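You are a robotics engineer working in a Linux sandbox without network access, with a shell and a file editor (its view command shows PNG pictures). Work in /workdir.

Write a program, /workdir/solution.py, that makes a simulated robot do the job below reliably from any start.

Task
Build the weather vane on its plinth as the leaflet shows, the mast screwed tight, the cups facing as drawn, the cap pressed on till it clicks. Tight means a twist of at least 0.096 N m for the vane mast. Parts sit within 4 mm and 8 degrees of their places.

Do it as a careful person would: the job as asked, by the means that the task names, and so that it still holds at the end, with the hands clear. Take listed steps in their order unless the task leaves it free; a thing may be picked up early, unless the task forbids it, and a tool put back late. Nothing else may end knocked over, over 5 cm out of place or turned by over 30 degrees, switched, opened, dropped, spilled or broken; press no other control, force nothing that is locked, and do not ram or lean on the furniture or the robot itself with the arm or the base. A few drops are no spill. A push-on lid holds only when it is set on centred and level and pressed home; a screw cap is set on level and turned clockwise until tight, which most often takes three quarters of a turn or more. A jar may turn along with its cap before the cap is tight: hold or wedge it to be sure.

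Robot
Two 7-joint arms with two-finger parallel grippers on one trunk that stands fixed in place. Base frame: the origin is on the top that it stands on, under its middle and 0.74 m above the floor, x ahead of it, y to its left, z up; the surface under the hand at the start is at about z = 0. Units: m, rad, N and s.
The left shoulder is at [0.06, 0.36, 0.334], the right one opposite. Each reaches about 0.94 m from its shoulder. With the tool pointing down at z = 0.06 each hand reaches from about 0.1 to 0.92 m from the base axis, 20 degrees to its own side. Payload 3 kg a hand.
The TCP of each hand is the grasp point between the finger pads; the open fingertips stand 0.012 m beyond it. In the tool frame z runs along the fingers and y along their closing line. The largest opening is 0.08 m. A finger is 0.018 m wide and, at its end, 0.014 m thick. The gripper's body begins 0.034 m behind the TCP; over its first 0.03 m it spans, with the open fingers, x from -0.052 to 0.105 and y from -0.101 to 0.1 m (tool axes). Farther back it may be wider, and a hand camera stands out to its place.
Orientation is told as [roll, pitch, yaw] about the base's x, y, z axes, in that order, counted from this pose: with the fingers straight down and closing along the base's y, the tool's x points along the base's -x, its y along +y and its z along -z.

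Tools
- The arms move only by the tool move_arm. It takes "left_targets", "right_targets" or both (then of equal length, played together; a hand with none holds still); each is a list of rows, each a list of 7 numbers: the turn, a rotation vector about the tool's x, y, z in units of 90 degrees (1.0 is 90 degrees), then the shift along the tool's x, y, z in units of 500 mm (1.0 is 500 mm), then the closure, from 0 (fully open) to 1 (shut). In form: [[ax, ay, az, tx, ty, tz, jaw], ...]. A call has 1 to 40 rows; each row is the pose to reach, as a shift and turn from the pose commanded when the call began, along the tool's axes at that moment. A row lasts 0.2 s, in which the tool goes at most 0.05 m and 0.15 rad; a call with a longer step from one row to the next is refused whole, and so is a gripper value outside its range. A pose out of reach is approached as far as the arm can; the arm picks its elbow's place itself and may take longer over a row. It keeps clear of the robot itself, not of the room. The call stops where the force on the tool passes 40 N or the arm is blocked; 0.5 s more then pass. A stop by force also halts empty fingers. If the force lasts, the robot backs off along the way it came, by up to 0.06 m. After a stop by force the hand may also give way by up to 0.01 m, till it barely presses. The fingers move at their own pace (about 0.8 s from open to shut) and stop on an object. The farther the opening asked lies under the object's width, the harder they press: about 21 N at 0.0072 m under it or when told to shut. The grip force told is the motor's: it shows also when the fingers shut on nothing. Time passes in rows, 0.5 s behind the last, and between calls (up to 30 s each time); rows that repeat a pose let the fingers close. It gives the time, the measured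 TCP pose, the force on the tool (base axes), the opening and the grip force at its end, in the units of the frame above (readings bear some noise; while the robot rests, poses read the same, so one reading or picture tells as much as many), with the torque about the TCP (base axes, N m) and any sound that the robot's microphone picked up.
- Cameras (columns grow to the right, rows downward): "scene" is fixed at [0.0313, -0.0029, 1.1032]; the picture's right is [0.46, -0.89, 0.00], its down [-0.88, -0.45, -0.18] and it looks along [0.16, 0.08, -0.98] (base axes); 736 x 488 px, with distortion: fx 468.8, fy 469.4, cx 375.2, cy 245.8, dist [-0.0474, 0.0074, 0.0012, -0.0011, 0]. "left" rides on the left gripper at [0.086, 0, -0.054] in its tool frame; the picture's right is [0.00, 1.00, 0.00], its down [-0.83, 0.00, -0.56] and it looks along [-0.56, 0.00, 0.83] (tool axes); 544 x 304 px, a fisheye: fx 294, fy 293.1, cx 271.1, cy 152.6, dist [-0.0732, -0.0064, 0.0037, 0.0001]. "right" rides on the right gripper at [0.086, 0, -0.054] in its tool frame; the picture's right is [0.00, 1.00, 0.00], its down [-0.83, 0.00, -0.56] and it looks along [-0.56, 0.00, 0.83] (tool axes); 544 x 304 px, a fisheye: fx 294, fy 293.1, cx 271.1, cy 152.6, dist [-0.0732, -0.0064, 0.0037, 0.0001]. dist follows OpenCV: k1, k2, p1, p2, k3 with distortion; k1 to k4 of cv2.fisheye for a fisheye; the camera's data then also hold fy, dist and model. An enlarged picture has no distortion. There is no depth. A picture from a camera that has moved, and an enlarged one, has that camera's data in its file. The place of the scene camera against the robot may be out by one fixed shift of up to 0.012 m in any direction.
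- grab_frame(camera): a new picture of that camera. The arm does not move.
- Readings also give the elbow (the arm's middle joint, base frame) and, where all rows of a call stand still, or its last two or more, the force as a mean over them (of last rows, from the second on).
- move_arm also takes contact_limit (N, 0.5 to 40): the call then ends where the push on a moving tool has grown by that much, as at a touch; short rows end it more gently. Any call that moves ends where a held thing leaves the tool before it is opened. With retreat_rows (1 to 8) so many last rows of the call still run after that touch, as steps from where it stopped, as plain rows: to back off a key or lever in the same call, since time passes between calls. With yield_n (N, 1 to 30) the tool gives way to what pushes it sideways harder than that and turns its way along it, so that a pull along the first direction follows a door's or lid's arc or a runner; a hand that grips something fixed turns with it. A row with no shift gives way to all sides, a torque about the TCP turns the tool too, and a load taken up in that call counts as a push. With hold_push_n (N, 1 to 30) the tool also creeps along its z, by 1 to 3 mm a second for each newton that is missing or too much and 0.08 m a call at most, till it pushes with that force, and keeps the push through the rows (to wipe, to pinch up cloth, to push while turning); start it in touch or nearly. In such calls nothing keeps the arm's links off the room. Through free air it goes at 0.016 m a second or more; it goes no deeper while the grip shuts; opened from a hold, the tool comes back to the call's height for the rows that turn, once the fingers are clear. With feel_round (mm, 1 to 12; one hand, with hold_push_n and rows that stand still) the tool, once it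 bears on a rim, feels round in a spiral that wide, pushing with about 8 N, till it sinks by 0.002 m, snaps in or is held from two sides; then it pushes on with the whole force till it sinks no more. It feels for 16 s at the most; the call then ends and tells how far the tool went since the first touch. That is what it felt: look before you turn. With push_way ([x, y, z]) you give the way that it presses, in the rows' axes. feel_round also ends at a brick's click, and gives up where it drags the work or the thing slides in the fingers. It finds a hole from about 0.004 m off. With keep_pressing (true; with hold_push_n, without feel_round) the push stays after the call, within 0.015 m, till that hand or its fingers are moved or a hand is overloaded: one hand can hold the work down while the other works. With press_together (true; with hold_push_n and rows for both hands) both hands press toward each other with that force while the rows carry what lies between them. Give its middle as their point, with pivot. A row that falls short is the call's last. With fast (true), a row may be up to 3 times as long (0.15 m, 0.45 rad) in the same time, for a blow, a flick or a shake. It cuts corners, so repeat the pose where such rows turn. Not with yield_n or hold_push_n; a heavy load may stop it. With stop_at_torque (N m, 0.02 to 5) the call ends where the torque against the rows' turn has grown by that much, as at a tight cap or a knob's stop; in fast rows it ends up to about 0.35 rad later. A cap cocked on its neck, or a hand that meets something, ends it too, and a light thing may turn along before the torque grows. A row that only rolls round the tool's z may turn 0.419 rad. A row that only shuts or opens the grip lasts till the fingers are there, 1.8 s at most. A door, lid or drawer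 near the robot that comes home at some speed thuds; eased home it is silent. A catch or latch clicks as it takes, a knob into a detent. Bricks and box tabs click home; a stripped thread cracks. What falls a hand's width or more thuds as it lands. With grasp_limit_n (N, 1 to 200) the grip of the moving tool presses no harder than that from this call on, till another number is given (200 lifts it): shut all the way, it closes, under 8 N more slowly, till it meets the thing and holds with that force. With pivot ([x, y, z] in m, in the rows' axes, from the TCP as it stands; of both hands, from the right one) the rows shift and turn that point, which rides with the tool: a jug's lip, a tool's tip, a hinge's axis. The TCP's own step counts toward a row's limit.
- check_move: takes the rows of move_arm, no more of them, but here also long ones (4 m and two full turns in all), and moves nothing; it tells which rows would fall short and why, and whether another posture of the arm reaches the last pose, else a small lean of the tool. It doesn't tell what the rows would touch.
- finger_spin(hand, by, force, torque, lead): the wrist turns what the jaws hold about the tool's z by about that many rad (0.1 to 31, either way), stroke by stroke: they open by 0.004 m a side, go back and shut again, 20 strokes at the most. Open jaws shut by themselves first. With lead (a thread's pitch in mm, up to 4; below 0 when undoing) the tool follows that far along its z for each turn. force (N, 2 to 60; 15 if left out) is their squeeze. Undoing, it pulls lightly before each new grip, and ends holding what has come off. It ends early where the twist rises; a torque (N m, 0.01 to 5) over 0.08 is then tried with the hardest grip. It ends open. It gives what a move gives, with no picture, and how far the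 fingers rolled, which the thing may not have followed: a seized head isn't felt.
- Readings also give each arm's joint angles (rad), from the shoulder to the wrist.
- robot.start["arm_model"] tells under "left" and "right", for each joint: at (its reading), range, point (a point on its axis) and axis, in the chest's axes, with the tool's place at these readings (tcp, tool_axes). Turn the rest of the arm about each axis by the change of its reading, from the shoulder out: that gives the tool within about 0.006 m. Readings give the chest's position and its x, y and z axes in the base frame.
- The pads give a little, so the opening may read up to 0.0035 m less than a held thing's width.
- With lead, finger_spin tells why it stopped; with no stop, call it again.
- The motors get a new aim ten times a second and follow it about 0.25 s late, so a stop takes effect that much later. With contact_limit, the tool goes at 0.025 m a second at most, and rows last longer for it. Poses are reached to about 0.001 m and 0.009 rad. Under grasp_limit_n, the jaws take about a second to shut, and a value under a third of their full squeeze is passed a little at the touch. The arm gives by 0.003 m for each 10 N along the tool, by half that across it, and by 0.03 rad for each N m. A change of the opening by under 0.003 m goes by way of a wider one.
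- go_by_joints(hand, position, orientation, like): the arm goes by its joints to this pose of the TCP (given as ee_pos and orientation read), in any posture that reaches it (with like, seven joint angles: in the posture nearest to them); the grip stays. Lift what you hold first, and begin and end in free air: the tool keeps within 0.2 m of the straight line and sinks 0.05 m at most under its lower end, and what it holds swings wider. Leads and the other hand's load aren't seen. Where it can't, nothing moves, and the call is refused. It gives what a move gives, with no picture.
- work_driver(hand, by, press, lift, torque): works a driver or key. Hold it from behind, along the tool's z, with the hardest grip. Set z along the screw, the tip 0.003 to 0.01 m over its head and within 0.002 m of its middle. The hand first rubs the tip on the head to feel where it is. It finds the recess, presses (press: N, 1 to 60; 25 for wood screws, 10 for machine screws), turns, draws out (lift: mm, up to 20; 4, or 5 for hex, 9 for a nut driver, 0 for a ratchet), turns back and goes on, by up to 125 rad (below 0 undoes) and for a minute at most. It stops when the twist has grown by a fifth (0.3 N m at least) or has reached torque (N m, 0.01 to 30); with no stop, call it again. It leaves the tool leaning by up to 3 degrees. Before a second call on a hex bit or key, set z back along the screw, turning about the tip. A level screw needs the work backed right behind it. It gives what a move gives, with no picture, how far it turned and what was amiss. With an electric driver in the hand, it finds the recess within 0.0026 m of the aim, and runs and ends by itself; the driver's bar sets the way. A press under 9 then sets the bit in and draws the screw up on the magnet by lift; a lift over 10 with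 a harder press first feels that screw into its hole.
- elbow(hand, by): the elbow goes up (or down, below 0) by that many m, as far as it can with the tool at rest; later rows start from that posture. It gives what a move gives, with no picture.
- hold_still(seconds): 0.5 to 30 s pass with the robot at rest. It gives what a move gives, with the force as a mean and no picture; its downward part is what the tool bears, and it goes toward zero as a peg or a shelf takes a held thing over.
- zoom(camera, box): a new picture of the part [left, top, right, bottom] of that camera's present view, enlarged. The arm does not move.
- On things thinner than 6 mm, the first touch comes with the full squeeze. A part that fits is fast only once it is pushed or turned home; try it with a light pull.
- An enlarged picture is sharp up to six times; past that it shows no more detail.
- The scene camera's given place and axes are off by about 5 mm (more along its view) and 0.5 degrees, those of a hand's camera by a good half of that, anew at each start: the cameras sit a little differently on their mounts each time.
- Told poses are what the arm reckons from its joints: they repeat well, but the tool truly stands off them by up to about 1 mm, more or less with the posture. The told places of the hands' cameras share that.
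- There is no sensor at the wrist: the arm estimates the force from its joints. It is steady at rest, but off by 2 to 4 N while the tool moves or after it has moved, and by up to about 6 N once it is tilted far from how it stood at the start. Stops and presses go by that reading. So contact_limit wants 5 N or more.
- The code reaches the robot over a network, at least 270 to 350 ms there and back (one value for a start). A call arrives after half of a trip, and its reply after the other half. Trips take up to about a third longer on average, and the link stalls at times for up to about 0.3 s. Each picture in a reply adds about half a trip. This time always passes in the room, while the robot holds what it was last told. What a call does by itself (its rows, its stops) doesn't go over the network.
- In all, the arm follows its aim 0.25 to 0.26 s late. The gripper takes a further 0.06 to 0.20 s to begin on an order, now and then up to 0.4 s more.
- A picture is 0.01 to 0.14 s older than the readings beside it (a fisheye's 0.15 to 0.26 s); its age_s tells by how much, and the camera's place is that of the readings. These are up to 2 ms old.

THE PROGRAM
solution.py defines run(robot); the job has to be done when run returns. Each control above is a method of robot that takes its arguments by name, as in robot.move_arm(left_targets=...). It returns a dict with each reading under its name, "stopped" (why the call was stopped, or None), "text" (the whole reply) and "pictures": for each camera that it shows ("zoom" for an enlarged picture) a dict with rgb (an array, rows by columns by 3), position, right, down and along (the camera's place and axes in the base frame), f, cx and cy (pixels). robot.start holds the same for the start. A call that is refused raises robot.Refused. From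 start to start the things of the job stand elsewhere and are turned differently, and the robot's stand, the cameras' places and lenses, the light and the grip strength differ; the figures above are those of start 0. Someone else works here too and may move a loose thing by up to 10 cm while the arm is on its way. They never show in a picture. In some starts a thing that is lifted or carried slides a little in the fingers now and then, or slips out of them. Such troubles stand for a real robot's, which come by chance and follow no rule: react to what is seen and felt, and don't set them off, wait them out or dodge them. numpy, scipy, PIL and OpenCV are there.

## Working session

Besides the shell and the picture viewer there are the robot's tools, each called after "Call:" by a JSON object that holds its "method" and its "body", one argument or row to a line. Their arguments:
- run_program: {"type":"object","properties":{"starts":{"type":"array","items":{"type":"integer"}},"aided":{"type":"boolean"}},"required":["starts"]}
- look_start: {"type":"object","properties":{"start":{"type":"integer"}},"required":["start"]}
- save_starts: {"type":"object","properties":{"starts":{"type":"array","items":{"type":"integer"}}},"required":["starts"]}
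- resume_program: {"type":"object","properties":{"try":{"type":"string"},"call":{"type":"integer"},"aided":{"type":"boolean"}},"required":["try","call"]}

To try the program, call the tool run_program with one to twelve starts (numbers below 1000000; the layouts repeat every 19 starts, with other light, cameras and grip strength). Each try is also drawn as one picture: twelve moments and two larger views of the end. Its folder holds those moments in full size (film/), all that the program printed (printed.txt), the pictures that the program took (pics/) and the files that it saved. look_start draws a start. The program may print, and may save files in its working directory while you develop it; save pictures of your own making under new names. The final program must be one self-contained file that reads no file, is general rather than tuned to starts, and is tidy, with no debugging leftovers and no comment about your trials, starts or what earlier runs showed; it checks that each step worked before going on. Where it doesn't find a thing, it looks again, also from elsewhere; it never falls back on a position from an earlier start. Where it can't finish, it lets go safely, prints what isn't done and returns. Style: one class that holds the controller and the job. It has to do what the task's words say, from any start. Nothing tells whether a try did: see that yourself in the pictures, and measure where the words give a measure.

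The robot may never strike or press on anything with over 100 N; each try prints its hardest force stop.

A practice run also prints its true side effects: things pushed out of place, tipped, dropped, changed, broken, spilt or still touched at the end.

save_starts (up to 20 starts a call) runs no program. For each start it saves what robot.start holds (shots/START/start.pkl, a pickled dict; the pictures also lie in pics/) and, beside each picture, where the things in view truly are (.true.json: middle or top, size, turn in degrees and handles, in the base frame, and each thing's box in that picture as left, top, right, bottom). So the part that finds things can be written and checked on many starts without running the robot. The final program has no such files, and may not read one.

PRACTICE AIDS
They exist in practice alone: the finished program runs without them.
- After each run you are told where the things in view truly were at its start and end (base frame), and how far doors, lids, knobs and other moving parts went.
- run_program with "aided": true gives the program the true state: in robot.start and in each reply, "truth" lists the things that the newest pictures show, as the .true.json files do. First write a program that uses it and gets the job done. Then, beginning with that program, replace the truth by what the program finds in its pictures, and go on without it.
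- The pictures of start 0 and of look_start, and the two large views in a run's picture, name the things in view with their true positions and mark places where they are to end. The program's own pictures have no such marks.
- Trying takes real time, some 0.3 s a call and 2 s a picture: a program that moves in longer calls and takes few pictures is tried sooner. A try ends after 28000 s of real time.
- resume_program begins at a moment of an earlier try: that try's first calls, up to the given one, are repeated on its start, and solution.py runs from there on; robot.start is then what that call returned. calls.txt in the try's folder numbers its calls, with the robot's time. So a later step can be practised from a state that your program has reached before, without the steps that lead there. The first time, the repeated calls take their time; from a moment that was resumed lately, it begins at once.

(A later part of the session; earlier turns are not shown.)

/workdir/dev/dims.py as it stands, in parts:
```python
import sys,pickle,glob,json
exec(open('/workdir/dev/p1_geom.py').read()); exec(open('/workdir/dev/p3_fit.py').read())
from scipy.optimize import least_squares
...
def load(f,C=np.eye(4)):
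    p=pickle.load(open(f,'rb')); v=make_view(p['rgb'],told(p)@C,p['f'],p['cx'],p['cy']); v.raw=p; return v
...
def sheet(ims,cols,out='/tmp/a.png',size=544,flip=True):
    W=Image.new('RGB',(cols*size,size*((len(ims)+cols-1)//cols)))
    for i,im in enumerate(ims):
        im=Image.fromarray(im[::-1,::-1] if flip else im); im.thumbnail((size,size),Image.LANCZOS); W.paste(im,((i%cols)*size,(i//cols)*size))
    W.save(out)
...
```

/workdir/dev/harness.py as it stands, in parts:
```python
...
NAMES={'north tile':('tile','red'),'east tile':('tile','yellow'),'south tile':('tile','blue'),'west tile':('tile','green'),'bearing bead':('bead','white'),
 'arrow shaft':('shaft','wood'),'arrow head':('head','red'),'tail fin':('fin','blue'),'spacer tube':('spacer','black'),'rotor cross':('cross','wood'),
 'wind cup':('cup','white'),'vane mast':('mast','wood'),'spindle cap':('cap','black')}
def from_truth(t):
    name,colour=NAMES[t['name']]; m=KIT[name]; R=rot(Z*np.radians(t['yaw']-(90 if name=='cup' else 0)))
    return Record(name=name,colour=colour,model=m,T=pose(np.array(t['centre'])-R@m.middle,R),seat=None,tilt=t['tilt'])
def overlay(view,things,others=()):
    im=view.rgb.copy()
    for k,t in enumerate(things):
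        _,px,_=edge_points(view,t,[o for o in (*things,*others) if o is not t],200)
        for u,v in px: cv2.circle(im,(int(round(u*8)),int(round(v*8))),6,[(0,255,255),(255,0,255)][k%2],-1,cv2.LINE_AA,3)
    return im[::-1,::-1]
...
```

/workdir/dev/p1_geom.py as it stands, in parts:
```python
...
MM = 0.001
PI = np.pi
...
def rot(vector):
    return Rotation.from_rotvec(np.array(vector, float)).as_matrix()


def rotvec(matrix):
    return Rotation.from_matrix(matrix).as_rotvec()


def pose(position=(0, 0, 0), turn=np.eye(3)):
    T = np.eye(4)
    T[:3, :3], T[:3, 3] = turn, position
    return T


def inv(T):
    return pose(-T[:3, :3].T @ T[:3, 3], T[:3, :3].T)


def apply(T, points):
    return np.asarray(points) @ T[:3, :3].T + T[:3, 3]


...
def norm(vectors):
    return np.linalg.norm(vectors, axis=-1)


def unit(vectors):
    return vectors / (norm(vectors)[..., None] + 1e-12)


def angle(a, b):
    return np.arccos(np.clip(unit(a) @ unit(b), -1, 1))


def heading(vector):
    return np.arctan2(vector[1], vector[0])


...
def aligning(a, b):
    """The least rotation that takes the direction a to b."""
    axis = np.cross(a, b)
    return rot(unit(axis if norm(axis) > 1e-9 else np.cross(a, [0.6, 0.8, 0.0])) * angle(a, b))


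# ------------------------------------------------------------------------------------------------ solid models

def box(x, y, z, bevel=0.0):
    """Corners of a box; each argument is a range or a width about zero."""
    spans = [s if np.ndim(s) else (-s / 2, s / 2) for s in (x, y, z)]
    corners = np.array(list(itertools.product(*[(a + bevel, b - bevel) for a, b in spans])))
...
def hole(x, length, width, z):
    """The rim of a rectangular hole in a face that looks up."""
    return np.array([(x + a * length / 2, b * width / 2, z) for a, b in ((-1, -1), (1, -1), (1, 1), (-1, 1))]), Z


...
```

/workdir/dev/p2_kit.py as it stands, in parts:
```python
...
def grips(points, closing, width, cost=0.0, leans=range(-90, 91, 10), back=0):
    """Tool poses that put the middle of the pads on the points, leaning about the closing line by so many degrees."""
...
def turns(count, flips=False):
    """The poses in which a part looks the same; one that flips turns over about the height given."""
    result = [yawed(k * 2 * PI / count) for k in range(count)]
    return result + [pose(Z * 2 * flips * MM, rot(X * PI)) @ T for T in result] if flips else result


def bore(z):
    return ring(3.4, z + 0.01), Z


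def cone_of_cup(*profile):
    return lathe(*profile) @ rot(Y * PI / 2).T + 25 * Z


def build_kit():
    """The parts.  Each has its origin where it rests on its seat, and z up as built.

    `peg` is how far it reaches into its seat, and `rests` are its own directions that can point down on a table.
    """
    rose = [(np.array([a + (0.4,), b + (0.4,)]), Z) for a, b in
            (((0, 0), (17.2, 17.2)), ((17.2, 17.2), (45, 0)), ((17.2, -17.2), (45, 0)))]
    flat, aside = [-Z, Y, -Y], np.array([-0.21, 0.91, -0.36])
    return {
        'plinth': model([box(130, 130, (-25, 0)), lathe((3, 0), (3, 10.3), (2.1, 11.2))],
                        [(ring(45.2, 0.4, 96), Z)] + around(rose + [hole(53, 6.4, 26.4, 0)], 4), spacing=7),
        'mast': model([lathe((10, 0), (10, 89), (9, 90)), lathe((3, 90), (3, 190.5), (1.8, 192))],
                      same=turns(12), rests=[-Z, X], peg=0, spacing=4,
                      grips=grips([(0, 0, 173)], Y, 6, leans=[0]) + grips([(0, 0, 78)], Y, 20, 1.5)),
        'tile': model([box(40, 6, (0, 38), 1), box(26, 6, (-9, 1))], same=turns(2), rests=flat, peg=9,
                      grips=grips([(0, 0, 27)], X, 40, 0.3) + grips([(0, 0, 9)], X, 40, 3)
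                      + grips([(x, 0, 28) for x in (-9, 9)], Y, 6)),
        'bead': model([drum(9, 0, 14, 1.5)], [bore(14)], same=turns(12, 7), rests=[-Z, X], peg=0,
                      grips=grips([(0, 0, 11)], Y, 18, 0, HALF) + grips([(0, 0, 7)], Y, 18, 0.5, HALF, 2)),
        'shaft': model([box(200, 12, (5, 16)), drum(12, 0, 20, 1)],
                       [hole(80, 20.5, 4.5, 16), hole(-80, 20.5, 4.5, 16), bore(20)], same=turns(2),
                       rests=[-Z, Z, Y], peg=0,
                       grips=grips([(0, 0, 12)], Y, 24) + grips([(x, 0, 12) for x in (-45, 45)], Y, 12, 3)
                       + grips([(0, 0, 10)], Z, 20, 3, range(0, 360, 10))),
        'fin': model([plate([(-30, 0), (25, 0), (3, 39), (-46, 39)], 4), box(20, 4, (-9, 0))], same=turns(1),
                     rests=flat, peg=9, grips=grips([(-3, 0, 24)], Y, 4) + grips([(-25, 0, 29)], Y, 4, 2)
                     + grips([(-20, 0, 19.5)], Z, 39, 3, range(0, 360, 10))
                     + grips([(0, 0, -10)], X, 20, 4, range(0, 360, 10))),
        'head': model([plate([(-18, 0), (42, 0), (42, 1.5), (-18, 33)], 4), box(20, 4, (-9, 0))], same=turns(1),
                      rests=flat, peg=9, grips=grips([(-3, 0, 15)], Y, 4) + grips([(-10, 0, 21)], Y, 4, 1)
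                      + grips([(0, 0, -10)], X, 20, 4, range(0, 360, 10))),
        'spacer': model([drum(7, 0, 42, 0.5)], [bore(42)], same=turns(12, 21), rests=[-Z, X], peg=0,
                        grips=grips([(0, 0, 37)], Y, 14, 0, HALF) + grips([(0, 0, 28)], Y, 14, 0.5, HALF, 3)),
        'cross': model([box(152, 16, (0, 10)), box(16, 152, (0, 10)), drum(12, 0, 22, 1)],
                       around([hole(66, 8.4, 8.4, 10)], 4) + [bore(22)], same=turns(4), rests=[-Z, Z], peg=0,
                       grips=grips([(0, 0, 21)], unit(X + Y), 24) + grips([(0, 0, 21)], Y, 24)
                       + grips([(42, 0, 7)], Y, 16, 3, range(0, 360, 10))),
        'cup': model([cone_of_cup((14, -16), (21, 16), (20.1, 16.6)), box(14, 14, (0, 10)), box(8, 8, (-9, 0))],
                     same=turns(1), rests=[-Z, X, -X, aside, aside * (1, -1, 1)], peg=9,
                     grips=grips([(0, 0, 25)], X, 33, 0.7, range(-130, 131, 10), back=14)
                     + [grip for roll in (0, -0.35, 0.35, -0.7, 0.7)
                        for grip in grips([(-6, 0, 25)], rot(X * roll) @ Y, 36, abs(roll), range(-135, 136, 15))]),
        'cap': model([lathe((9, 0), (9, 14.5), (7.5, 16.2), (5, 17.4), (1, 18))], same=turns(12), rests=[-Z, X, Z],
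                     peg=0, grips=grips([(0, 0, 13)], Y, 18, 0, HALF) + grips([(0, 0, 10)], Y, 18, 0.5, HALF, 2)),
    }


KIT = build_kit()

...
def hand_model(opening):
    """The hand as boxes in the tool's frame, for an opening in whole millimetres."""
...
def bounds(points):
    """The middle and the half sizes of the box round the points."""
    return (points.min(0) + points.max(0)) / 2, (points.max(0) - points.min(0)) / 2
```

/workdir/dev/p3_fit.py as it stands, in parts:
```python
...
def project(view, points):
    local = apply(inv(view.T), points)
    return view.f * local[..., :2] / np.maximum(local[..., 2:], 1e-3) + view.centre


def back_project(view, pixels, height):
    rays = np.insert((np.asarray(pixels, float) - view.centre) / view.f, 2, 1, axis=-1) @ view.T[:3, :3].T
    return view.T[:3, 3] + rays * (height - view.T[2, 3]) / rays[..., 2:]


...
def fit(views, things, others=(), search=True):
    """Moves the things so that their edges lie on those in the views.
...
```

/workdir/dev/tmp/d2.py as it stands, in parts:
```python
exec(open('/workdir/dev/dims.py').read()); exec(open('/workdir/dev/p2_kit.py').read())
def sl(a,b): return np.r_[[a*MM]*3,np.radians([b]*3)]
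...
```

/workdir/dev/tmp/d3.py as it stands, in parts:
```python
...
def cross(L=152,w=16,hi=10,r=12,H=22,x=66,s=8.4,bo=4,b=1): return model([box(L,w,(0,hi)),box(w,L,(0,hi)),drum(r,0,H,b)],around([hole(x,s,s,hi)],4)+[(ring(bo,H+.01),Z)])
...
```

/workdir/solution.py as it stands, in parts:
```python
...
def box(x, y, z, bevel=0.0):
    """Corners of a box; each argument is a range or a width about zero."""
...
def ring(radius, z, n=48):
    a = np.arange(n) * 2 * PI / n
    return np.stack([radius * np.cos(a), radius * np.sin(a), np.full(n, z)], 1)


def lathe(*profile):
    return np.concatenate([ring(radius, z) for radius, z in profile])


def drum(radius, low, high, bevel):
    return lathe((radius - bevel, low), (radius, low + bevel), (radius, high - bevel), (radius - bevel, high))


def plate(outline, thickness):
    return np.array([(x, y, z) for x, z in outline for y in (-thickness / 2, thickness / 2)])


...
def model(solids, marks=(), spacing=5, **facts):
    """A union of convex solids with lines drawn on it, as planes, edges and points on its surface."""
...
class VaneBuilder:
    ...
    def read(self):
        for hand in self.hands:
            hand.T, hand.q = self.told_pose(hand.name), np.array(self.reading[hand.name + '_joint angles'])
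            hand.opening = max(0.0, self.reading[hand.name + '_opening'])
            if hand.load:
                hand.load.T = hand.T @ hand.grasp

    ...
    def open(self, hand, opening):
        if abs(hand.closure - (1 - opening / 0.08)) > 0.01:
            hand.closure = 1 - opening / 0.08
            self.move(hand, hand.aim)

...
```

View /tmp/a.png

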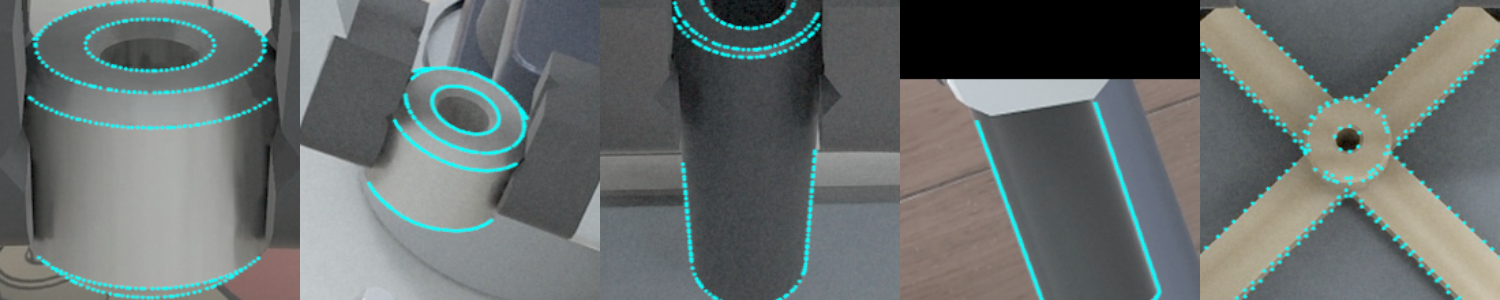

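View /tmp/b.png

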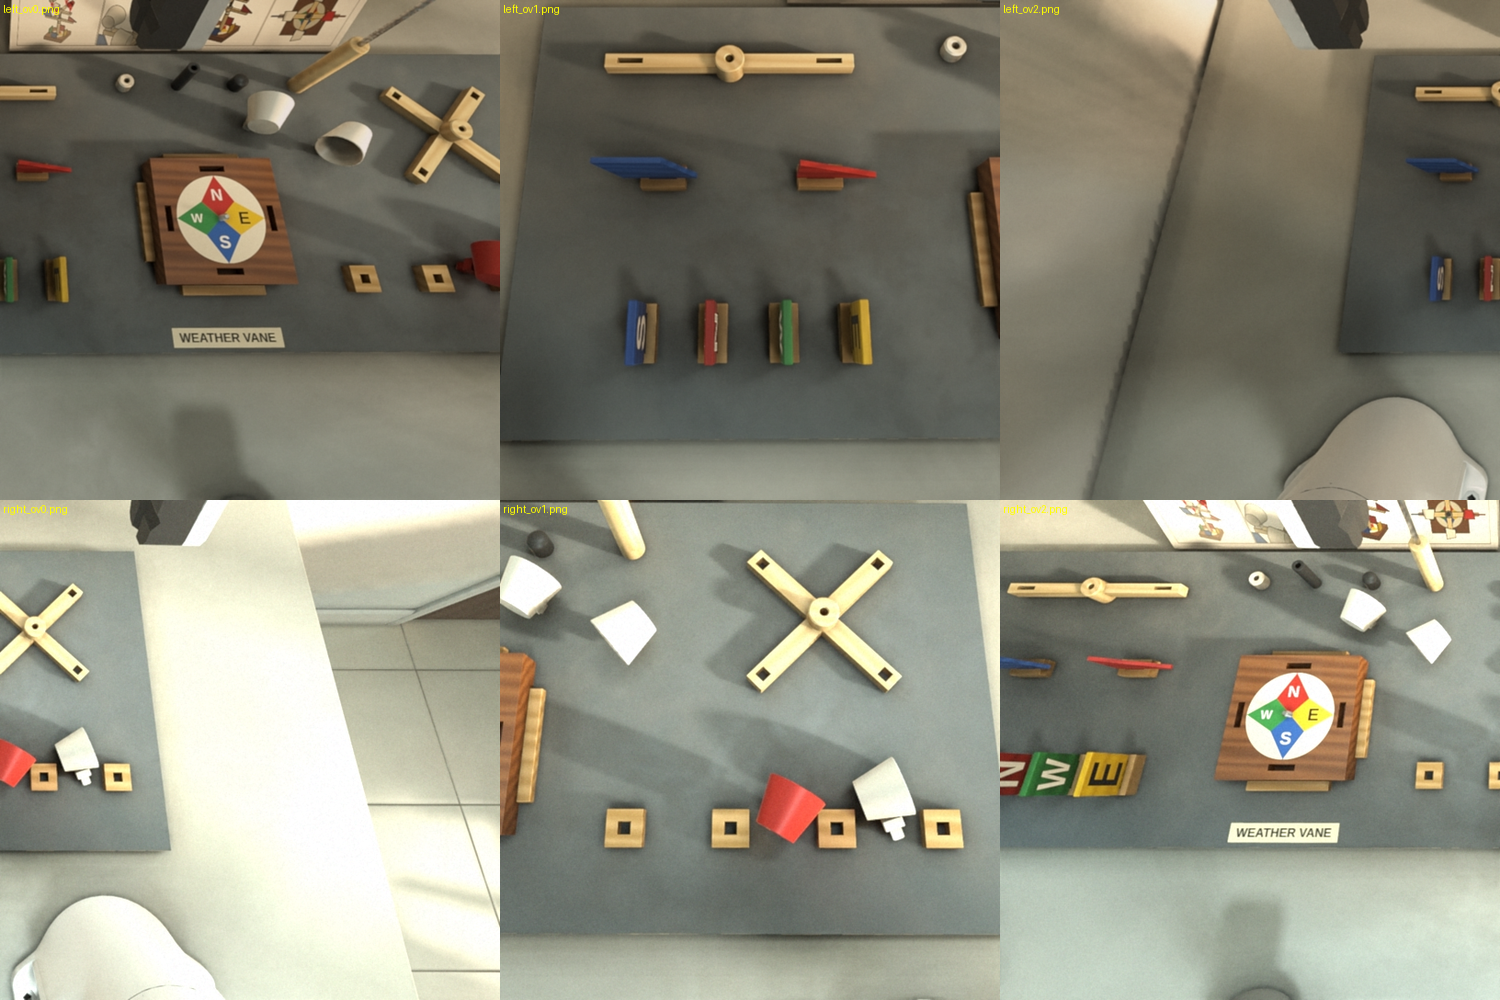

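```bash
cd /workdir; python3 - <<'E'
import re
p='dev/p2_kit.py'; s=open(p).read()
s=s.replace('''def bore(z):
    return ring(3.4, z + 0.01), Z
''','''def bore(z):
    return ring(4.2, z + 0.01), Z


def tab(length, width, depth):
    return np.concatenate([box(length, width, (1.1 - depth, 0.2)), box(length - 1.6, width - 1.6, (-depth, 0))])
''')
s=s.replace("lathe((10, 0), (10, 89), (9, 90)), lathe((3, 90), (3, 190.5), (1.8, 192))","drum(10, 0, 84.5, 0.8), lathe((3, 84.5), (3, 190.5), (2, 192))")
s=s.replace("grips([(0, 0, 78)], Y, 20, 1.5)","grips([(0, 0, 72)], Y, 20, 1.5)")
s=s.replace("model([box(40, 6, (0, 38), 1), box(26, 6, (-9, 1))], same=turns(2), rests=flat, peg=9,","model([box(40, 6, (0, 36), 1.1), tab(26, 6, 11)], same=turns(2), rests=flat, peg=11,")
s=s.replace("grips([(0, 0, 27)], X, 40, 0.3) + grips([(0, 0, 9)], X, 40, 3)","grips([(0, 0, 25)], X, 40, 0.3) + grips([(0, 0, 9)], X, 40, 3)").replace("[(x, 0, 28) for x in (-9, 9)]","[(x, 0, 26) for x in (-9, 9)]")
s=s.replace("plate([(-30, 0), (25, 0), (3, 39), (-46, 39)], 4), box(20, 4, (-9, 0))","plate([(-30, 0), (26, 0), (4, 38), (-45, 38)], 4), tab(20, 4, 10)")
s=s.replace("plate([(-18, 0), (42, 0), (42, 1.5), (-18, 33)], 4), box(20, 4, (-9, 0))","plate([(-18, 0), (42, 0), (42, 1.7), (-18, 32)], 4), tab(20, 4, 10)")
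s=s.replace("rests=flat, peg=9, grips=grips([(-3, 0, 24)]","rests=flat, peg=10, grips=grips([(-3, 0, 23)]").replace("rests=flat, peg=9, grips=grips([(-3, 0, 15)]","rests=flat, peg=10, grips=grips([(-3, 0, 15)]")
s=s.replace("box(14, 14, (0, 10)), box(8, 8, (-9, 0))]","box(14, 14, (0, 10)), tab(8, 8, 9)]").replace("box(130, 130, (-25, 0))","box(130, 130, (-24.5, 0))")
open(p,'w').write(s)
E
grep -c click runs/010_start9/log.txt; grep -o 'sound.*\|heard.*' runs/010_start9/log.txt | sort | uniq -c | head; cat dev/tmp/he2.py | head -30; python3 -c "
import pickle
d=pickle.load(open('runs/007_start4/left_ov0.pkl','rb')); print({k:(v if not hasattr(v,'shape') or v.size<20 else v.shape) for k,v in d.items()})
d=pickle.load(open('dev/tmp/he2.pkl','rb')); print(type(d),list(d)[:4])"; grep -n 'ov\|f80' runs/007_start4/solution.py | tail
```

```text
0
exec(open('/workdir/dev/dims.py').read())
R0=np.diag([-1.,1.,-1.])
def tool(r,h): return pose(r[h+'_ee_pos'],Rotation.from_euler('xyz',r[h+'_orientation']).as_matrix()@R0)
PL=plinth(H=25,disc=45.27,tip=44.9,side=17.2,so=53,sl=26.4,sw=6.35,stud=3,sh=11.2,dz=0.44)
out={}
for s in (0,1,4,5,12,15):
  st=pickle.load(open(f'/workdir/shots/{s}/start.pkl','rb'))
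  tr=json.load(open(f'/workdir/shots/{s}/pics/000_scene.true.json')); tr=tr if isinstance(tr,list) else tr['things']
  yc=[t for t in tr if t['name']=='vane mast'][0]['centre'][1]+0.14
  P0=pose([0.305,yc-0.005,0.044])
  for h in('left','right'):
    vs=[load(f) for f in sorted(glob.glob(f'/workdir/runs/007_start{s}/{h}_pl?.pkl'))]
    A=[];B=[]
    for v in vs:
        t=Record(model=PL,T=P0,slack=np.array([.005,.005,.006,.012,.012,.012])); fit([v],[t]); t.slack=t.slack*3; fit([v],[t],search=False)
        if t.match>0.8: A.append(tool(v.raw["readings"],h)@pose([.086,0,-.054],Rotation.from_matrix(np.array([[0,1,0],[-0.827,0,-0.562],[-0.562,0,0.827]]).T).as_matrix())); B.append(inv(v.T)@t.T)
    def res(x,sc=True):
        C=pose(x[:3],rot(x[3:6])); P=twisted(P0,x[6:12],P0[:3,3]); r=[]
        for a,b in zip(A,B):
            b=b.copy(); b[2,3]*=1+(x[12] if sc else 0)
            E=a@C@b; r+=[*((E[:3,3]-P[:3,3])/0.0005),*(rotvec(E[:3,:3]@P[:3,:3].T)/0.002)]
        return np.r_[r,x[:3]/0.01,x[3:6]/0.02,x[6:8]/0.002,x[8]/0.0005,x[9:12]/0.001,x[12]/0.05]
    x=least_squares(res,np.zeros(13),kwargs=dict(sc=False),x_scale=1e-3).x; r=res(x,False)[:6*len(A)].reshape(-1,6)
    M=np.mean([inv(tool(v.raw['readings'],h))@v.T for v in vs],0)
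    print(s,h,len(A),'C',(x[:3]*1e3).round(1),np.degrees(x[3:6]).round(2),'P',(x[6:9]*1e3).round(1),'rms',(r[:,:3].std()*0.5).round(2),np.degrees(r[:,3:].std()*0.002).round(2),'mount',(M[:3,3]*1e3).round(1),M[:3,2].round(3),'f',round(st['pictures'][h]['f'],1))
    out[s,h]=pose(x[:3],rot(x[3:6]))
pickle.dump(out,open('/workdir/dev/tmp/he2.pkl','wb'))
{'position': array([0.2395, 0.2393, 0.4397]), 'right': array([0.0021, 1.    , 0.001 ]), 'down': array([ 0.9562, -0.0023,  0.2927]), 'along': array([ 2.927e-01,  3.000e-04, -9.562e-01]), 'f': 422.6, 'cx': 559.8, 'cy': 363.4, 'age_s': 0.193, 'rgb': (544, 544, 3), 'readings': {'stopped': None, 'clock': 4.0, 'left_ee_pos': [0.3066, 0.2399, 0.3629], 'left_orientation': [0.002, 0.3, -0.002], 'left_wrist_force': [1.4, 0.4, -0.3], 'left_moment': [-0.01, 0.14, -0.12], 'left_opening': 0.08, 'left_gripper_force': 0.1, 'left_joint angles': [0.379, -0.714, -0.003, 2.604, 0.105, 1.532, 0.356], 'left_elbow': [-0.0741, 0.4142, 0.6272], 'right_ee_pos': [0.3063, -0.2398, 0.3625], 'right_orientation': [-0.002, 0.3, 0.002], 'right_wrist_force': [2.0, -1.7, -0.6], 'right_moment': [0.33, 0.26, -0.08], 'right_opening': 0.08, 'right_gripper_force': 0.0, 'right_joint angles': [0.38, -0.716, -0.003, 2.604, 0.105, 1.532, 0.356], 'right_elbow': [-0.0748, -0.4139, 0.627], 'chest position': [0.0001, 0.0001, 0.3339], 'chest axes': [[1.0, -0.0001, 0.0], [0.0001, 1.0, 0.0], [0.0, 0.0, 1.0]], 'truth': [{'name': 'north tile', 'centre': [0.245, 0.265, 0.044], 'size': [0.04, 0.006, 0.047], 'yaw': 0.0, 'tilt': 0, 'foot_top_z': [0.02, 0.067]}, {'name': 'east tile', 'centre': [0.245, 0.165, 0.044], 'size': [0.04, 0.006, 0.047], 'yaw': 0.0, 'tilt': 0, 'foot_top_z': [0.02, 0.067]}, {'name': 'south tile', 'centre': [0.245, 0.315, 0.044], 'size': [0.04, 0.006, 0.047],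 'yaw': 0.0, 'tilt': 0, 'foot_top_z': [0.02, 0.067]}, {'name': 'west tile', 'centre': [0.245, 0.215, 0.044], 'size': [0.04, 0.006, 0.047], 'yaw': 0.0, 'tilt': 0, 'foot_top_z': [0.02, 0.067]}, {'name': 'bearing bead', 'centre': [0.47, 0.07, 0.026], 'size': [0.018, 0.018, 0.014], 'yaw': -90.0, 'tilt': 0, 'foot_top_z': [0.019, 0.033]}, {'name': 'arrow shaft', 'centre': [0.455, 0.255, 0.029], 'size': [0.2, 0.023, 0.02], 'yaw': -90.0, 'tilt': 0, 'foot_top_z': [0.019, 0.039]}, {'name': 'arrow head', 'centre': [0.36, 0.173, 0.041], 'size': [0.06, 0.004, 0.042], 'yaw': -90.0, 'tilt': 0, 'foot_top_z': [0.02, 0.062]}, {'name': 'tail fin', 'centre': [0.36, 0.314, 0.044], 'size': [0.071, 0.004, 0.048], 'yaw': -90.0, 'tilt': 0, 'foot_top_z': [0.02, 0.068]}, {'name': 'spacer tube', 'centre': [0.47, 0.005, 0.04], 'size': [0.014, 0.014, 0.042], 'yaw': -90.0, 'tilt': 0, 'foot_top_z': [0.019, 0.061]}, {'name': 'rotor cross', 'centre': [0.405, -0.295, 0.03], 'size': [0.152, 0.152, 0.022], 'yaw': -45.0, 'tilt': 0, 'foot_top_z': [0.019, 0.041]}, {'name': 'wind cup', 'centre': [0.256, -0.263, 0.047], 'size': [0.042, 0.033, 0.055], 'yaw': 61.0, 'tilt': 0, 'foot_top_z': [0.019, 0.074]}, {'name': 'wind cup', 'centre': [0.416, -0.069, 0.047], 'size': [0.042, 0.033, 0.055], 'yaw': 64.0, 'tilt': 0, 'foot_top_z': [0.019, 0.074]}, {'name': 'wind cup', 'centre': [0.385, -0.148, 0.047], 'size': [0.042, 0.033, 0.055], 'yaw': -138.0, 'tilt': 0, 'foot_top_z': [0.019, 0.074]}, {'name': 'wind cup', 'centre': [0.263, -0.335, 0.033], 'size': [0.042, 0.033, 0.055], 'yaw': -7.0, 'tilt': 69, 'foot_top_z': [0.001, 0.065]}, {'name': 'vane mast', 'centre': [0.47, -0.14, 0.115], 'size': [0.02, 0.02, 0.192], 'yaw': -90.0, 'tilt': 0, 'foot_top_z': [0.019, 0.211]}, {'name': 'spindle cap', 'centre': [0.47, -0.065, 0.028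], 'size': [0.018, 0.018, 0.018], 'yaw': -90.0, 'tilt': 0, 'foot_top_z': [0.019, 0.037]}]}}
<class 'dict'> [(0, 'left'), (0, 'right'), (1, 'left'), (1, 'right')]
32:    def move(s,h,p=None,R=None,jaw=None,step=0.04,rstep=0.13,hold=0,**kw):
40:        s.last=s.r.move_arm(**{h+'_targets':[[float(v) for v in r] for r in rows]},**kw)
43:        p,R=s.pose(h); return s.move(h,p+np.array(d),**kw)
107:    "moves relative to the tracked commanded pose"
119:        s.last=s.r.move_arm(**{h+'_targets':[[float(v) for v in r] for r in rows]},**kw)
149:        x.frame(h,h+'_ov')
150:        for i,u in enumerate((40,162,284)): box(h,[u,10,u+220,230],f'{h}_ov{i}')
152:        for i,sg in enumerate((-1,1)): x.zoom(h,p+R@[0,sg*0.045,0],0.02,f'{h}_f80_{i}')
```

```bash
cd /workdir; cat > dev/tmp/ovdata.py <<'E'
exec(open('/workdir/dev/dims.py').read()); exec(open('/workdir/dev/p2_kit.py').read())
import re
_h=open('/workdir/dev/harness.py').read(); exec(_h[_h.index('NAMES='):_h.index('def overlay')])
CAL=pickle.load(open('/workdir/dev/tmp/he2.pkl','rb')); R0=np.diag([-1.,1.,-1.])
def ov(s):
    out=[];hands=[]
    for h in('left','right'):
        vs=[load(f'/workdir/runs/007_start{s}/{h}_ov{i}.pkl',CAL[s,h]) for i in range(3)]; r=vs[0].raw['readings']
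        hands.append(Record(model=hand_model(80),T=pose(r[h+'_ee_pos'],Rotation.from_euler('xyz',r[h+'_orientation']).as_matrix()@R0))); out.append(vs)
    tr=json.load(open(f'/workdir/shots/{s}/pics/000_scene.true.json')); tr=tr if isinstance(tr,list) else tr['things']
    th=[from_truth(t) for t in tr if t['name'] in NAMES]; [t for t in th if t.name=='cup'][0].colour='red'
    yc=[t for t in th if t.name=='mast'][0].T[1,3]+0.14
    return out,hands,th,Record(name='plinth',colour='brown',model=KIT['plinth'],T=pose([0.305,yc-0.005,0.0435]))
def sil(v,t,solids=None):
    m=np.zeros(v.rgb.shape[:2],np.uint8)
    for s in solids or t.model.solids: cv2.fillConvexPoly(m,cv2.convexHull(project(v,apply(t.T,s)).clip(-9999,9999).round().astype(np.int32)),1)
    return m>0
E
cat > dev/tmp/col.py <<'E'
exec(open('/workdir/dev/tmp/ovdata.py').read())
data={}
W=Image.new('RGB',(1500,1000),(60,60,60)); 
for s in (0,1,4,5,12,15):
    views,hands,th,pl=ov(s)
    for vs in views:
        board=np.median(vs[1].rgb.reshape(-1,3),0); line=[]
        for v in vs:
            g=np.log((v.smooth+10)/(board+10)); F=np.stack([g.mean(2),g[...,0]-g[...,1],g[...,1]-g[...,2]],2)
            ms=[sil(v,t,t.model.solids[:1] if t.name in('mast','cup','tile','fin','head') else None) for t in th]; pm=sil(v,pl)
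            tot=np.sum([sil(v,t) for t in th]+[pm],0); er=lambda m,k=7: cv2.erode(m.astype(np.uint8),np.ones((k,k)))>0
            for t,m in zip(th,ms):
                if t.tilt<5: data.setdefault(t.colour,[]).append(F[er(m&(tot==1),5)][::3])
            px=np.stack(np.meshgrid(np.arange(544),np.arange(544)),2); P=back_project(v,px,0.019)-pl.T[:3,3]; Q=back_project(v,px,0.0435)-pl.T[:3,3]
            b=er((tot==0)&(P[...,0]>0.1)&(P[...,0]<0.2)&(abs(P[...,1])<0.39)|(tot==0)&(abs(P[...,0]+0.11)<0.02)&(abs(abs(P[...,1])-0.24)<0.15),11)
            data.setdefault('board',[]).append(F[b][::20]); line.append(np.median(v.rgb[b],0) if b.sum()>100 else None)
            data.setdefault('brown',[]).append(F[(abs(Q[...,:2]).max(2)<0.062)&(abs(Q[...,:2]).min(2)>0.035)&(tot==1)][::10])
            data.setdefault('table',[]).append(F[(abs(P[...,0]+0.19)<0.03)&(abs(P[...,1])<0.25)][::50])
        print(s,board,*line)
ims=[np.full((600,600,3),70,np.uint8) for _ in range(2)]
C=dict(red=(255,0,0),yellow=(255,255,0),blue=(40,90,255),green=(0,220,0),white=(255,255,255),wood=(255,170,90),black=(0,0,0),board=(0,200,200),brown=(140,60,10),table=(200,120,255))
for k in C:
    d=np.concatenate(data[k]); data[k]=d; print(k,len(d),*[np.percentile(d[:,j],[5,50,95]).round(2) for j in range(3)])
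    for l,a,b in d[np.random.default_rng(0).integers(len(d),size=1500)]:
        cv2.circle(ims[0],(int(250+a*220),int(350-b*220)),1,C[k],-1); cv2.circle(ims[1],(int(250+b*220),int(300-l*200)),1,C[k],-1)
Image.fromarray(np.hstack(ims)).save('/tmp/a.png'); pickle.dump(data,open('/workdir/dev/tmp/col.pkl','wb'))
E
python3 dev/tmp/col.py
```

```text
0 [72. 76. 74.] [72. 78. 80.] [62. 67. 68.] [62. 67. 67.]
0 [122. 131. 133.] [105. 114. 118.] [ 96. 103. 107.] [81. 87. 90.]
1 [ 96. 107. 108.] [82. 93. 94.] [ 88.  99. 101.] [70. 80. 80.]
1 [ 93. 100. 100.] [82. 91. 92.] [88. 97. 98.] [77. 85. 86.]
4 [88. 87. 77.] [79. 78. 70.] [88. 91. 83.] [76. 77. 69.]
4 [146. 149. 134.] [132. 141. 133.] [127. 134. 125.] [115. 121. 113.]
5 [79. 90. 95.] [70. 81. 87.] [79. 92. 98.] [65. 75. 79.]
5 [115. 128. 133.] [ 98. 111. 117.] [104. 118. 125.] [ 85.  96. 101.]
12 [79. 87. 89.] [66. 73. 76.] [79. 87. 91.] [57. 63. 64.]
12 [ 93. 101. 103.] [ 98. 108. 110.] [85. 94. 97.] [79. 87. 88.]
15 [ 87.  95. 101.] [80. 91. 97.] [ 85.  96. 102.] [67. 75. 79.]
15 [135. 152. 162.] [ 97. 110. 119.] [123. 140. 151.] [ 88. 101. 109.]
red 17848 [-1.   -0.27  0.23] [0.24 0.9  1.08] [0.02 0.08 0.15]
yellow 5863 [-1.23 -0.35  0.43] [0.15 0.22 0.29] [0.33 0.86 1.27]
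blue 8173 [-0.66 -0.31  0.21] [-0.32 -0.25  0.07] [-0.51 -0.46 -0.01]
green 5255 [-1.   -0.24  0.28] [-0.57 -0.41  0.07] [0.09 0.39 0.56]
white 30253 [-0.12  0.51  0.82] [0.02 0.06 0.11] [-0.1   0.06  0.09]
wood 54587 [-0.46  0.3   0.57] [0.03 0.15 0.2 ] [0.16 0.26 0.33]
black 3401 [-1.42 -0.9  -0.37] [-0.02  0.02  0.06] [-0.04  0.    0.04]
board 63065 [-0.38 -0.1   0.12] [-0.04 -0.01  0.02] [-0.05 -0.01  0.02]
brown 5076 [-0.41 -0.12  0.12] [0.28 0.34 0.39] [0.15 0.26 0.32]
table 10844 [0.14 0.39 0.59] [-0.03  0.03  0.05] [-0.02  0.04  0.06]
```

View /tmp/a.png

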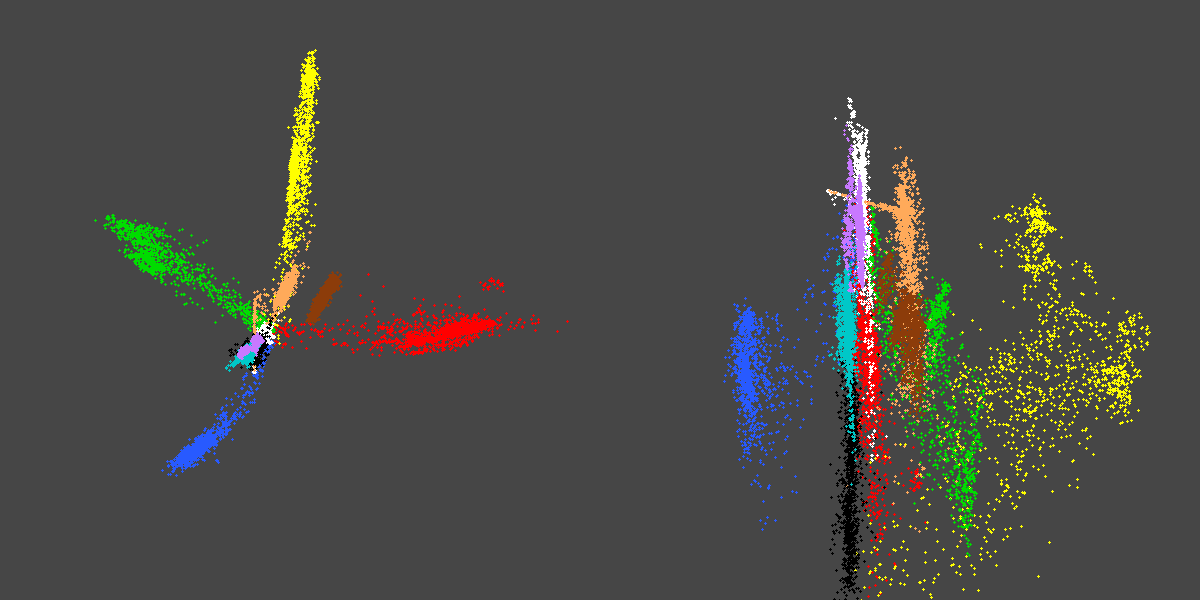

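```bash
cd /workdir; cat > dev/p5_find.py <<'E'


# ---------------------------------------------------------------------------------------------- finding things

# Lightness, red less green and green less blue, as logarithms counted from the board's colour; then their spreads.
COLOURS = {'board': ((-0.05, -0.01, -0.01), (0.2, 0.03, 0.03)), 'black': ((-0.9, 0.02, 0.0), (0.3, 0.04, 0.04)),
           'white': ((0.5, 0.06, 0.05), (0.3, 0.035, 0.045)), 'wood': ((0.25, 0.14, 0.26), (0.35, 0.05, 0.06)),
           'brown': ((-0.12, 0.34, 0.25), (0.25, 0.05, 0.06)), 'red': ((-0.25, 0.85, 0.08), (0.5, 0.25, 0.08)),
           'yellow': ((-0.2, 0.22, 0.9), (0.6, 0.07, 0.3)), 'blue': ((-0.3, -0.24, -0.42), (0.4, 0.08, 0.13)),
           'green': ((-0.25, -0.42, 0.38), (0.5, 0.13, 0.13))}
RIM = np.ones((9, 9), np.uint8)


def lies_over(thing, points):
    """Which of the points are straight over the thing's bounding box."""
    middle, half = bounds(thing.model.corners)
    return (np.abs(apply(inv(thing.T), points) - middle) < half)[..., :2].all(-1)


def classify(view, board):
    """Gives the view `open`, the pixels that show the board or what is on it, and a map for each colour."""
    pixels = np.stack(np.meshgrid(*map(np.arange, view.size)), 2)
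    view.open = lies_over(board, back_project(view, pixels, board.T[2, 3])).astype(np.uint8)
    logs = np.log(view.smooth + 10)
    logs -= np.median(logs[view.open > 0], 0) if view.open.any() else 0
    shade = logs @ np.float32([[1 / 3, 1, 0], [1 / 3, -1, 1], [1 / 3, 0, -1]])
    odds = np.array([(1 + (((shade - mean) / spread) ** 2).sum(2) / 5) ** -4 / spread.prod()
                     for mean, spread in np.float32(list(COLOURS.values()))])
    view.maps = dict(zip(COLOURS, odds / odds.sum(0)))


def cover(view, thing):
    """The thing's silhouette with a margin, and the pixel at its top left."""
    outlines = [project(view, apply(thing.T, solid)).clip(-300, 850) for solid in thing.model.solids]
    low, high = np.concatenate(outlines).min(0).astype(int) - 6, np.concatenate(outlines).max(0).astype(int) + 7
    mask = np.zeros((high - low)[::-1], np.uint8)
    for outline in outlines:
        cv2.fillConvexPoly(mask, cv2.convexHull(np.int32((outline - low) * 8)), 1, shift=3)
    return mask, low


def window(image, corner, size):
    """A part of an image, with zeros beyond its border."""
    return cv2.warpAffine(image, np.float32([[1, 0, -corner[0]], [0, 1, -corner[1]]]), tuple(map(int, size)))


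def blot(view, thing):
    """Marks the pixels of a known thing as telling nothing about any other."""
    mask, corner = cover(view, thing)
    view.open &= 1 - window(cv2.dilate(mask, RIM[:4, :4]), -corner, view.size)


def overlap(view, thing, reach=(0, 0)):
    """For shifts of the silhouette: the area that has the thing's colour, and the area that ought to if it is there."""
    mask, corner = cover(view, thing)
    frame = corner - reach, np.add(mask.shape[::-1], np.multiply(reach, 2))
    shown = np.float32(window(view.open, *frame))
    colour = window(view.maps[thing.colour], *frame) * shown
    inside, visible, beside = [cv2.matchTemplate(image, np.float32(template), cv2.TM_CCORR) for image, template
                               in ((colour, mask), (shown, mask), (colour, cv2.dilate(mask, RIM) - mask))]
    return inside, visible + 0.5 * beside, mask.sum()


def agreement(views, thing):
    """How well the colours in the views bear out a thing's pose (0 to 1), and in how many views' worth it shows."""
    shares = np.array([(inside.item() / area, due.item() / area)
                       for inside, due, area in (overlap(view, thing) for view in views) if area] + [(0, 0)])
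    return shares[:, 0].sum() / (shares[:, 1].sum() + 0.1), shares[:, 1].sum()


def resting(m, turn, middle, ground):
    """The pose of a model that is turned so, has its middle over a point, and touches the ground."""
    return pose((*(middle - turn @ m.middle)[:2], ground - (m.corners @ turn[2]).min()), turn)


def guesses(view, thing, ground_at):
    """Poses in which the thing, resting on the ground, would explain a patch of its colour; each with a score."""
    m = thing.model
    patches = cv2.morphologyEx(np.uint8(view.maps[thing.colour] > 0.5) & view.open, cv2.MORPH_CLOSE, RIM[:5, :5])
    for left, top, width, height, area in cv2.connectedComponentsWithStats(patches)[2][1:]:
        centre, ground = np.array([left + width / 2, top + height / 2]), ground_at(view, (left + width / 2, top + height / 2))
        span = 2 * m.radius * view.f / norm(back_project(view, centre, ground) - view.T[:3, 3])
        for stance in m.stances if np.hypot(width, height) > 0.25 * span else ():
            level = apply(resting(m, stance, Z, ground), m.middle)[2]
            trial = Record(model=m, colour=thing.colour, T=resting(m, stance, back_project(view, centre, level), ground))
            size = np.array(cover(view, trial)[0].shape[::-1]) - 12
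            if area > 0.08 * size.prod():
                reach = np.abs(size - (width, height)) // 2 + 4
                inside, due, whole = overlap(view, trial, reach)
                _, score, _, best = cv2.minMaxLoc(inside / np.maximum(due, 0.7 * whole))
                yield score, resting(m, stance, back_project(view, centre + best - reach, level), ground)


def find(views, thing, others, ground_at, likely=()):
    """The best pose of a thing in the views by colours and edges, as a record with a score; None if there is none."""
    found = sorted((guess for view in views for guess in guesses(view, thing, ground_at)), key=lambda guess: -guess[0])
    trials = [Record(model=thing.model, colour=thing.colour, T=T) for T in (*likely, *(T for _, T in found[:60]))]
    tried = []
    for trial in sorted(trials, key=lambda trial: -agreement(views, trial)[0]):
        points = apply(trial.T, thing.model.points)
        if len(tried) < 6 and all(cdist(points, other.first).min(1).max() > 6 * MM for other in tried):
            trial.first, trial.slack = points, slack(3, 3, 6, 2)
            fit([view for view in views if agreement([view], trial)[1] > 0.2], [trial], others)
            trial.score = trial.match * agreement(views, trial)[0]
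            tried.append(trial)
    return max(tried, key=lambda trial: trial.score, default=None), tried
E
python3 - <<'E'
p='/workdir/dev/p1_geom.py'; s=open(p).read()
s=s.replace('''    return rot(unit(axis if norm(axis) > 1e-9 else np.cross(a, [0.6, 0.8, 0.0])) * angle(a, b))
''','''    return rot(unit(axis if norm(axis) > 1e-9 else np.cross(a, [0.6, 0.8, 0.0])) * angle(a, b))


def slack(shift, tilt, yaw, rise=None):
    """How far a thing may be off, in millimetres and degrees."""
    return np.concatenate([np.array([shift, shift, shift if rise is None else rise]) * MM,
                           np.radians([tilt, tilt, yaw])])
''')
open(p,'w').write(s)
p='/workdir/dev/p2_kit.py'; s=open(p).read()
s=s.replace('''def bore(z):''','''def part(solids, marks=(), same=(np.eye(4),), rests=(-Z,), peg=0, grips=(), spacing=5):
    """A part's model with its stances: the turns in which it can rest on a table, told apart where they look unlike."""
    m = model(solids, marks, spacing, same=same, rests=unit(np.array(rests)), peg=peg * MM, grips=grips, stances=[])
    for rest, yaw in itertools.product(m.rests, np.linspace(0, 2 * PI, 72 if m.radius > 0.06 else 24, endpoint=False)):
        turn = rot(Z * yaw) @ aligning(rest, -Z)
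        twins = np.array([turn @ T[:3, :3] for T in same])
        if all(np.abs(twins - known).max((1, 2)).min() > (0.3 if len(same) > 4 and abs(rest[2]) > 0.9 else 0.01)
               for known in m.stances):
            m.stances.append(turn)
    return m


def bore(z):''')
import re
i=s.index('def build_kit'); j=s.index('KIT = build_kit')
s=s[:i]+s[i:j].replace(": model(",": part(").replace("hole(53, 6.4, 26.4, 0)], 4), spacing=7)","hole(53, 6.4, 26.4, 0)], 4),\n                       same=turns(4), spacing=7)")+s[j:]
open(p,'w').write(s)
E
cat > dev/tmp/det.py <<'E'
exec(open('/workdir/dev/tmp/ovdata.py').read()); exec(open('/workdir/dev/p5_find.py').read())
import time
print({k:len(m.stances) for k,m in KIT.items()})
BOARD=model([box((-140,210),(-405,415),(-19,0))],spacing=50)
for s in map(int,sys.argv[1:]):
    vv,hands,th,pl=ov(s); views=vv[0]+vv[1]; t0=time.time()
    board=Record(model=BOARD,T=pose((0.3,0,0.019)))
    for v in views: classify(v,board)
    g=lambda v,px: 0.019
    best,tried=find(views,pl,hands,g); print(s,'plinth',best.score.round(2),((best.T-pl.T)[:3,3]/MM).round(1),np.degrees(heading(best.T[:3,0])).round(1),[round(t.score,2) for t in tried],round(time.time()-t0,1))
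    board.T=pose(best.T[:3,3]-Z*0.0245); known=hands+[best]
    for v in views:
        classify(v,board)
        for h in hands: blot(v,h)
    def g(v,px): return best_pl.T[2,3] if lies_over(best_pl,back_project(v,px,best_pl.T[2,3])) else 0.019
    best_pl=best
    for t in sorted(th,key=lambda t:(t.name=='mast' )*0.07-t.model.radius+(t.colour=='black')):
        t0=time.time(); b,tried=find(views,t,known,g)
        if b is None: print('  none',t.name); continue
        mid=apply(b.T,t.model.middle); u=min([x for x in th if x.name==t.name and x.colour==t.colour],key=lambda x:norm(apply(x.T,x.model.middle)-mid))
        e=min(norm(rotvec((b.T@S)[:3,:3]@u.T[:3,:3].T)) for S in t.model.same)
        far=[x.score for x in tried if norm(apply(x.T,t.model.middle)-mid)>0.03]; near=[x.score for x in tried if norm(apply(x.T,t.model.middle)-mid)<=0.03 and min(norm(rotvec((b.T@S)[:3,:3]@x.T[:3,:3].T)) for S in t.model.same)>0.3]
        print(f'  {t.name:6s}{t.colour:7s} {b.score:.2f} m{b.match:.2f}',((mid-apply(u.T,u.model.middle))/MM).round(),f'{np.degrees(e):.0f}deg tilt {np.degrees(angle(b.T[:3,2],Z)):.0f}/{u.tilt} far {max(far,default=0):.2f} near {max(near,default=0):.2f} t{time.time()-t0:.1f}')
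        known.append(b)
        for v in views: blot(v,b)
    sheet([overlay(v,known[2:]) for v in (views[0],views[1],views[4],views[5])],2,f'/tmp/det{s}.png',500)
E
OMP_NUM_THREADS=1 python3 dev/tmp/det.py 4
```

```text
{'plinth': 18, 'mast': 73, 'tile': 36, 'bead': 13, 'shaft': 144, 'fin': 72, 'head': 72, 'spacer': 13, 'cross': 36, 'cup': 120, 'cap': 26}
4 plinth 0.52 [-0.8 -0.7  0.4] 0.1 [np.float64(0.52), np.float64(0.52), np.float64(0.52), np.float64(0.52), np.float64(0.52), np.float64(0.52)] 3.0
  none shaft
  none cross
  none fin
  none head
  none cup
  none cup
  none cup
  none cup
  none tile
  none tile
  none tile
  none tile
  none mast
  none bead
  none spacer
  none cap
```

```bash
cd /workdir; python3 - <<'E'
p='/workdir/dev/p5_find.py'; s=open(p).read()
s=s.replace('''    outlines = [project(view, apply(thing.T, solid)).clip(-300, 850) for solid in thing.model.solids]
    low, high = np.concatenate(outlines).min(0).astype(int) - 6, np.concatenate(outlines).max(0).astype(int) + 7
''','''    solids = [apply(thing.T, solid) for solid in thing.model.solids]
    outlines = [project(view, solid).clip(-300, 850) for solid in solids if apply(inv(view.T), solid)[:, 2].min() > 0.03]
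    corners = np.concatenate(outlines or [[(0, 0)]]).astype(int)
    low, high = corners.min(0) - 6, corners.max(0) + 7
''')
open(p,'w').write(s)
E
sed -i 's/\[round(t.score,2) for t in tried\],//' dev/tmp/det.py
OMP_NUM_THREADS=1 python3 dev/tmp/det.py 4 5
```

```text
{'plinth': 18, 'mast': 73, 'tile': 36, 'bead': 13, 'shaft': 144, 'fin': 72, 'head': 72, 'spacer': 13, 'cross': 36, 'cup': 120, 'cap': 26}
4 plinth 0.52 [-0.8 -0.7  0.4] 0.1 3.2
  shaft wood    0.79 m0.94 [-1. -1.  1.] 180deg tilt 180/0 far 0.00 near 0.79 t9.4
  cross wood    0.44 m0.76 [-1. -1.  1.] 0deg tilt 0/0 far 0.00 near 0.30 t2.6
  fin   blue    0.74 m0.89 [-1. -0. -0.] 1deg tilt 1/0 far 0.00 near 0.48 t2.0
  head  red     0.71 m0.88 [-1. -1.  0.] 2deg tilt 2/0 far 0.28 near 0.00 t2.4
  cup   red     0.88 m0.96 [-1. -1.  1.] 2deg tilt 1/0 far 0.00 near 0.54 t2.9
  cup   white   0.12 m0.33 [ 62. 241. -14.] 72deg tilt 69/0 far 0.00 near 0.12 t7.7
  cup   white   0.12 m0.30 [ 71. 289. -13.] 91deg tilt 88/0 far 0.00 near 0.12 t10.6
  cup   white   0.12 m0.29 [ 42. 218.   1.] 150deg tilt 2/0 far 0.00 near 0.11 t8.3
  tile  red     0.64 m0.96 [-1. -1.  0.] 1deg tilt 0/0 far 0.08 near 0.19 t1.1
  tile  yellow  0.62 m0.88 [-1. -6. -1.] 10deg tilt 10/0 far 0.00 near 0.37 t1.2
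  tile  blue    0.60 m0.98 [-1. -0. -1.] 0deg tilt 0/0 far 0.00 near 0.33 t1.1
  tile  green   0.70 m0.94 [-1. -1.  0.] 1deg tilt 1/0 far 0.00 near 0.32 t1.2
  mast  wood    0.18 m0.52 [ 45. -77. -86.] 87deg tilt 87/0 far 0.17 near 0.00 t3.2
  bead  white   0.51 m0.71 [-281. -115.    1.] 89deg tilt 91/0 far 0.47 near 0.44 t1.0
  spacerblack   0.43 m0.78 [-1. -0.  1.] 1deg tilt 1/0 far 0.30 near 0.24 t1.3
  cap   black   0.47 m0.93 [-1. -0.  0.] 1deg tilt 1/0 far 0.20 near 0.40 t2.0
5 plinth 0.53 [ 0.   0.6 -0.3] -0.1 3.1
  shaft wood    0.87 m0.96 [0. 0. 2.] 179deg tilt 179/0 far 0.36 near 0.87 t10.7
  cross wood    0.72 m0.83 [ 0. -0. -1.] 1deg tilt 0/0 far 0.00 near 0.50 t2.7
  fin   blue    0.74 m0.89 [ 1.  0. -0.] 1deg tilt 1/0 far 0.00 near 0.50 t2.1
  head  red     0.70 m0.87 [0. 1. 0.] 2deg tilt 2/0 far 0.35 near 0.00 t2.6
  cup   red     0.89 m0.98 [-1. -0.  0.] 1deg tilt 1/0 far 0.00 near 0.60 t2.8
  cup   white   0.86 m0.95 [-0.  1.  1.] 3deg tilt 3/0 far 0.72 near 0.00 t8.7
  cup   white   0.84 m0.97 [-0.  0.  1.] 2deg tilt 2/0 far 0.72 near 0.00 t7.9
  cup   white   0.72 m0.83 [ 0. -0.  4.] 91deg tilt 91/90 far 0.00 near 0.63 t7.4
  tile  red     0.74 m0.95 [-0.  2. -1.] 3deg tilt 3/0 far 0.00 near 0.24 t1.1
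  tile  yellow  0.51 m0.82 [-0.  8.  1.] 3deg tilt 3/0 far 0.00 near 0.38 t1.1
  tile  blue    0.61 m0.97 [ 0.  1. -2.] 1deg tilt 0/0 far 0.14 near 0.33 t1.0
  tile  green   0.70 m0.94 [-0.  1.  1.] 1deg tilt 1/0 far 0.13 near 0.35 t1.1
  mast  wood    0.78 m0.91 [ 0. -0.  0.] 0deg tilt 0/0 far 0.36 near 0.00 t3.4
  bead  white   0.56 m0.73 [-280.  -37.    3.] 90deg tilt 90/0 far 0.50 near 0.37 t1.0
  spacerblack   0.60 m0.79 [ 1.  0. -0.] 2deg tilt 2/0 far 0.44 near 0.00 t1.1
  cap   black   0.62 m0.95 [0. 0. 0.] 1deg tilt 1/0 far 0.29 near 0.00 t1.7
```

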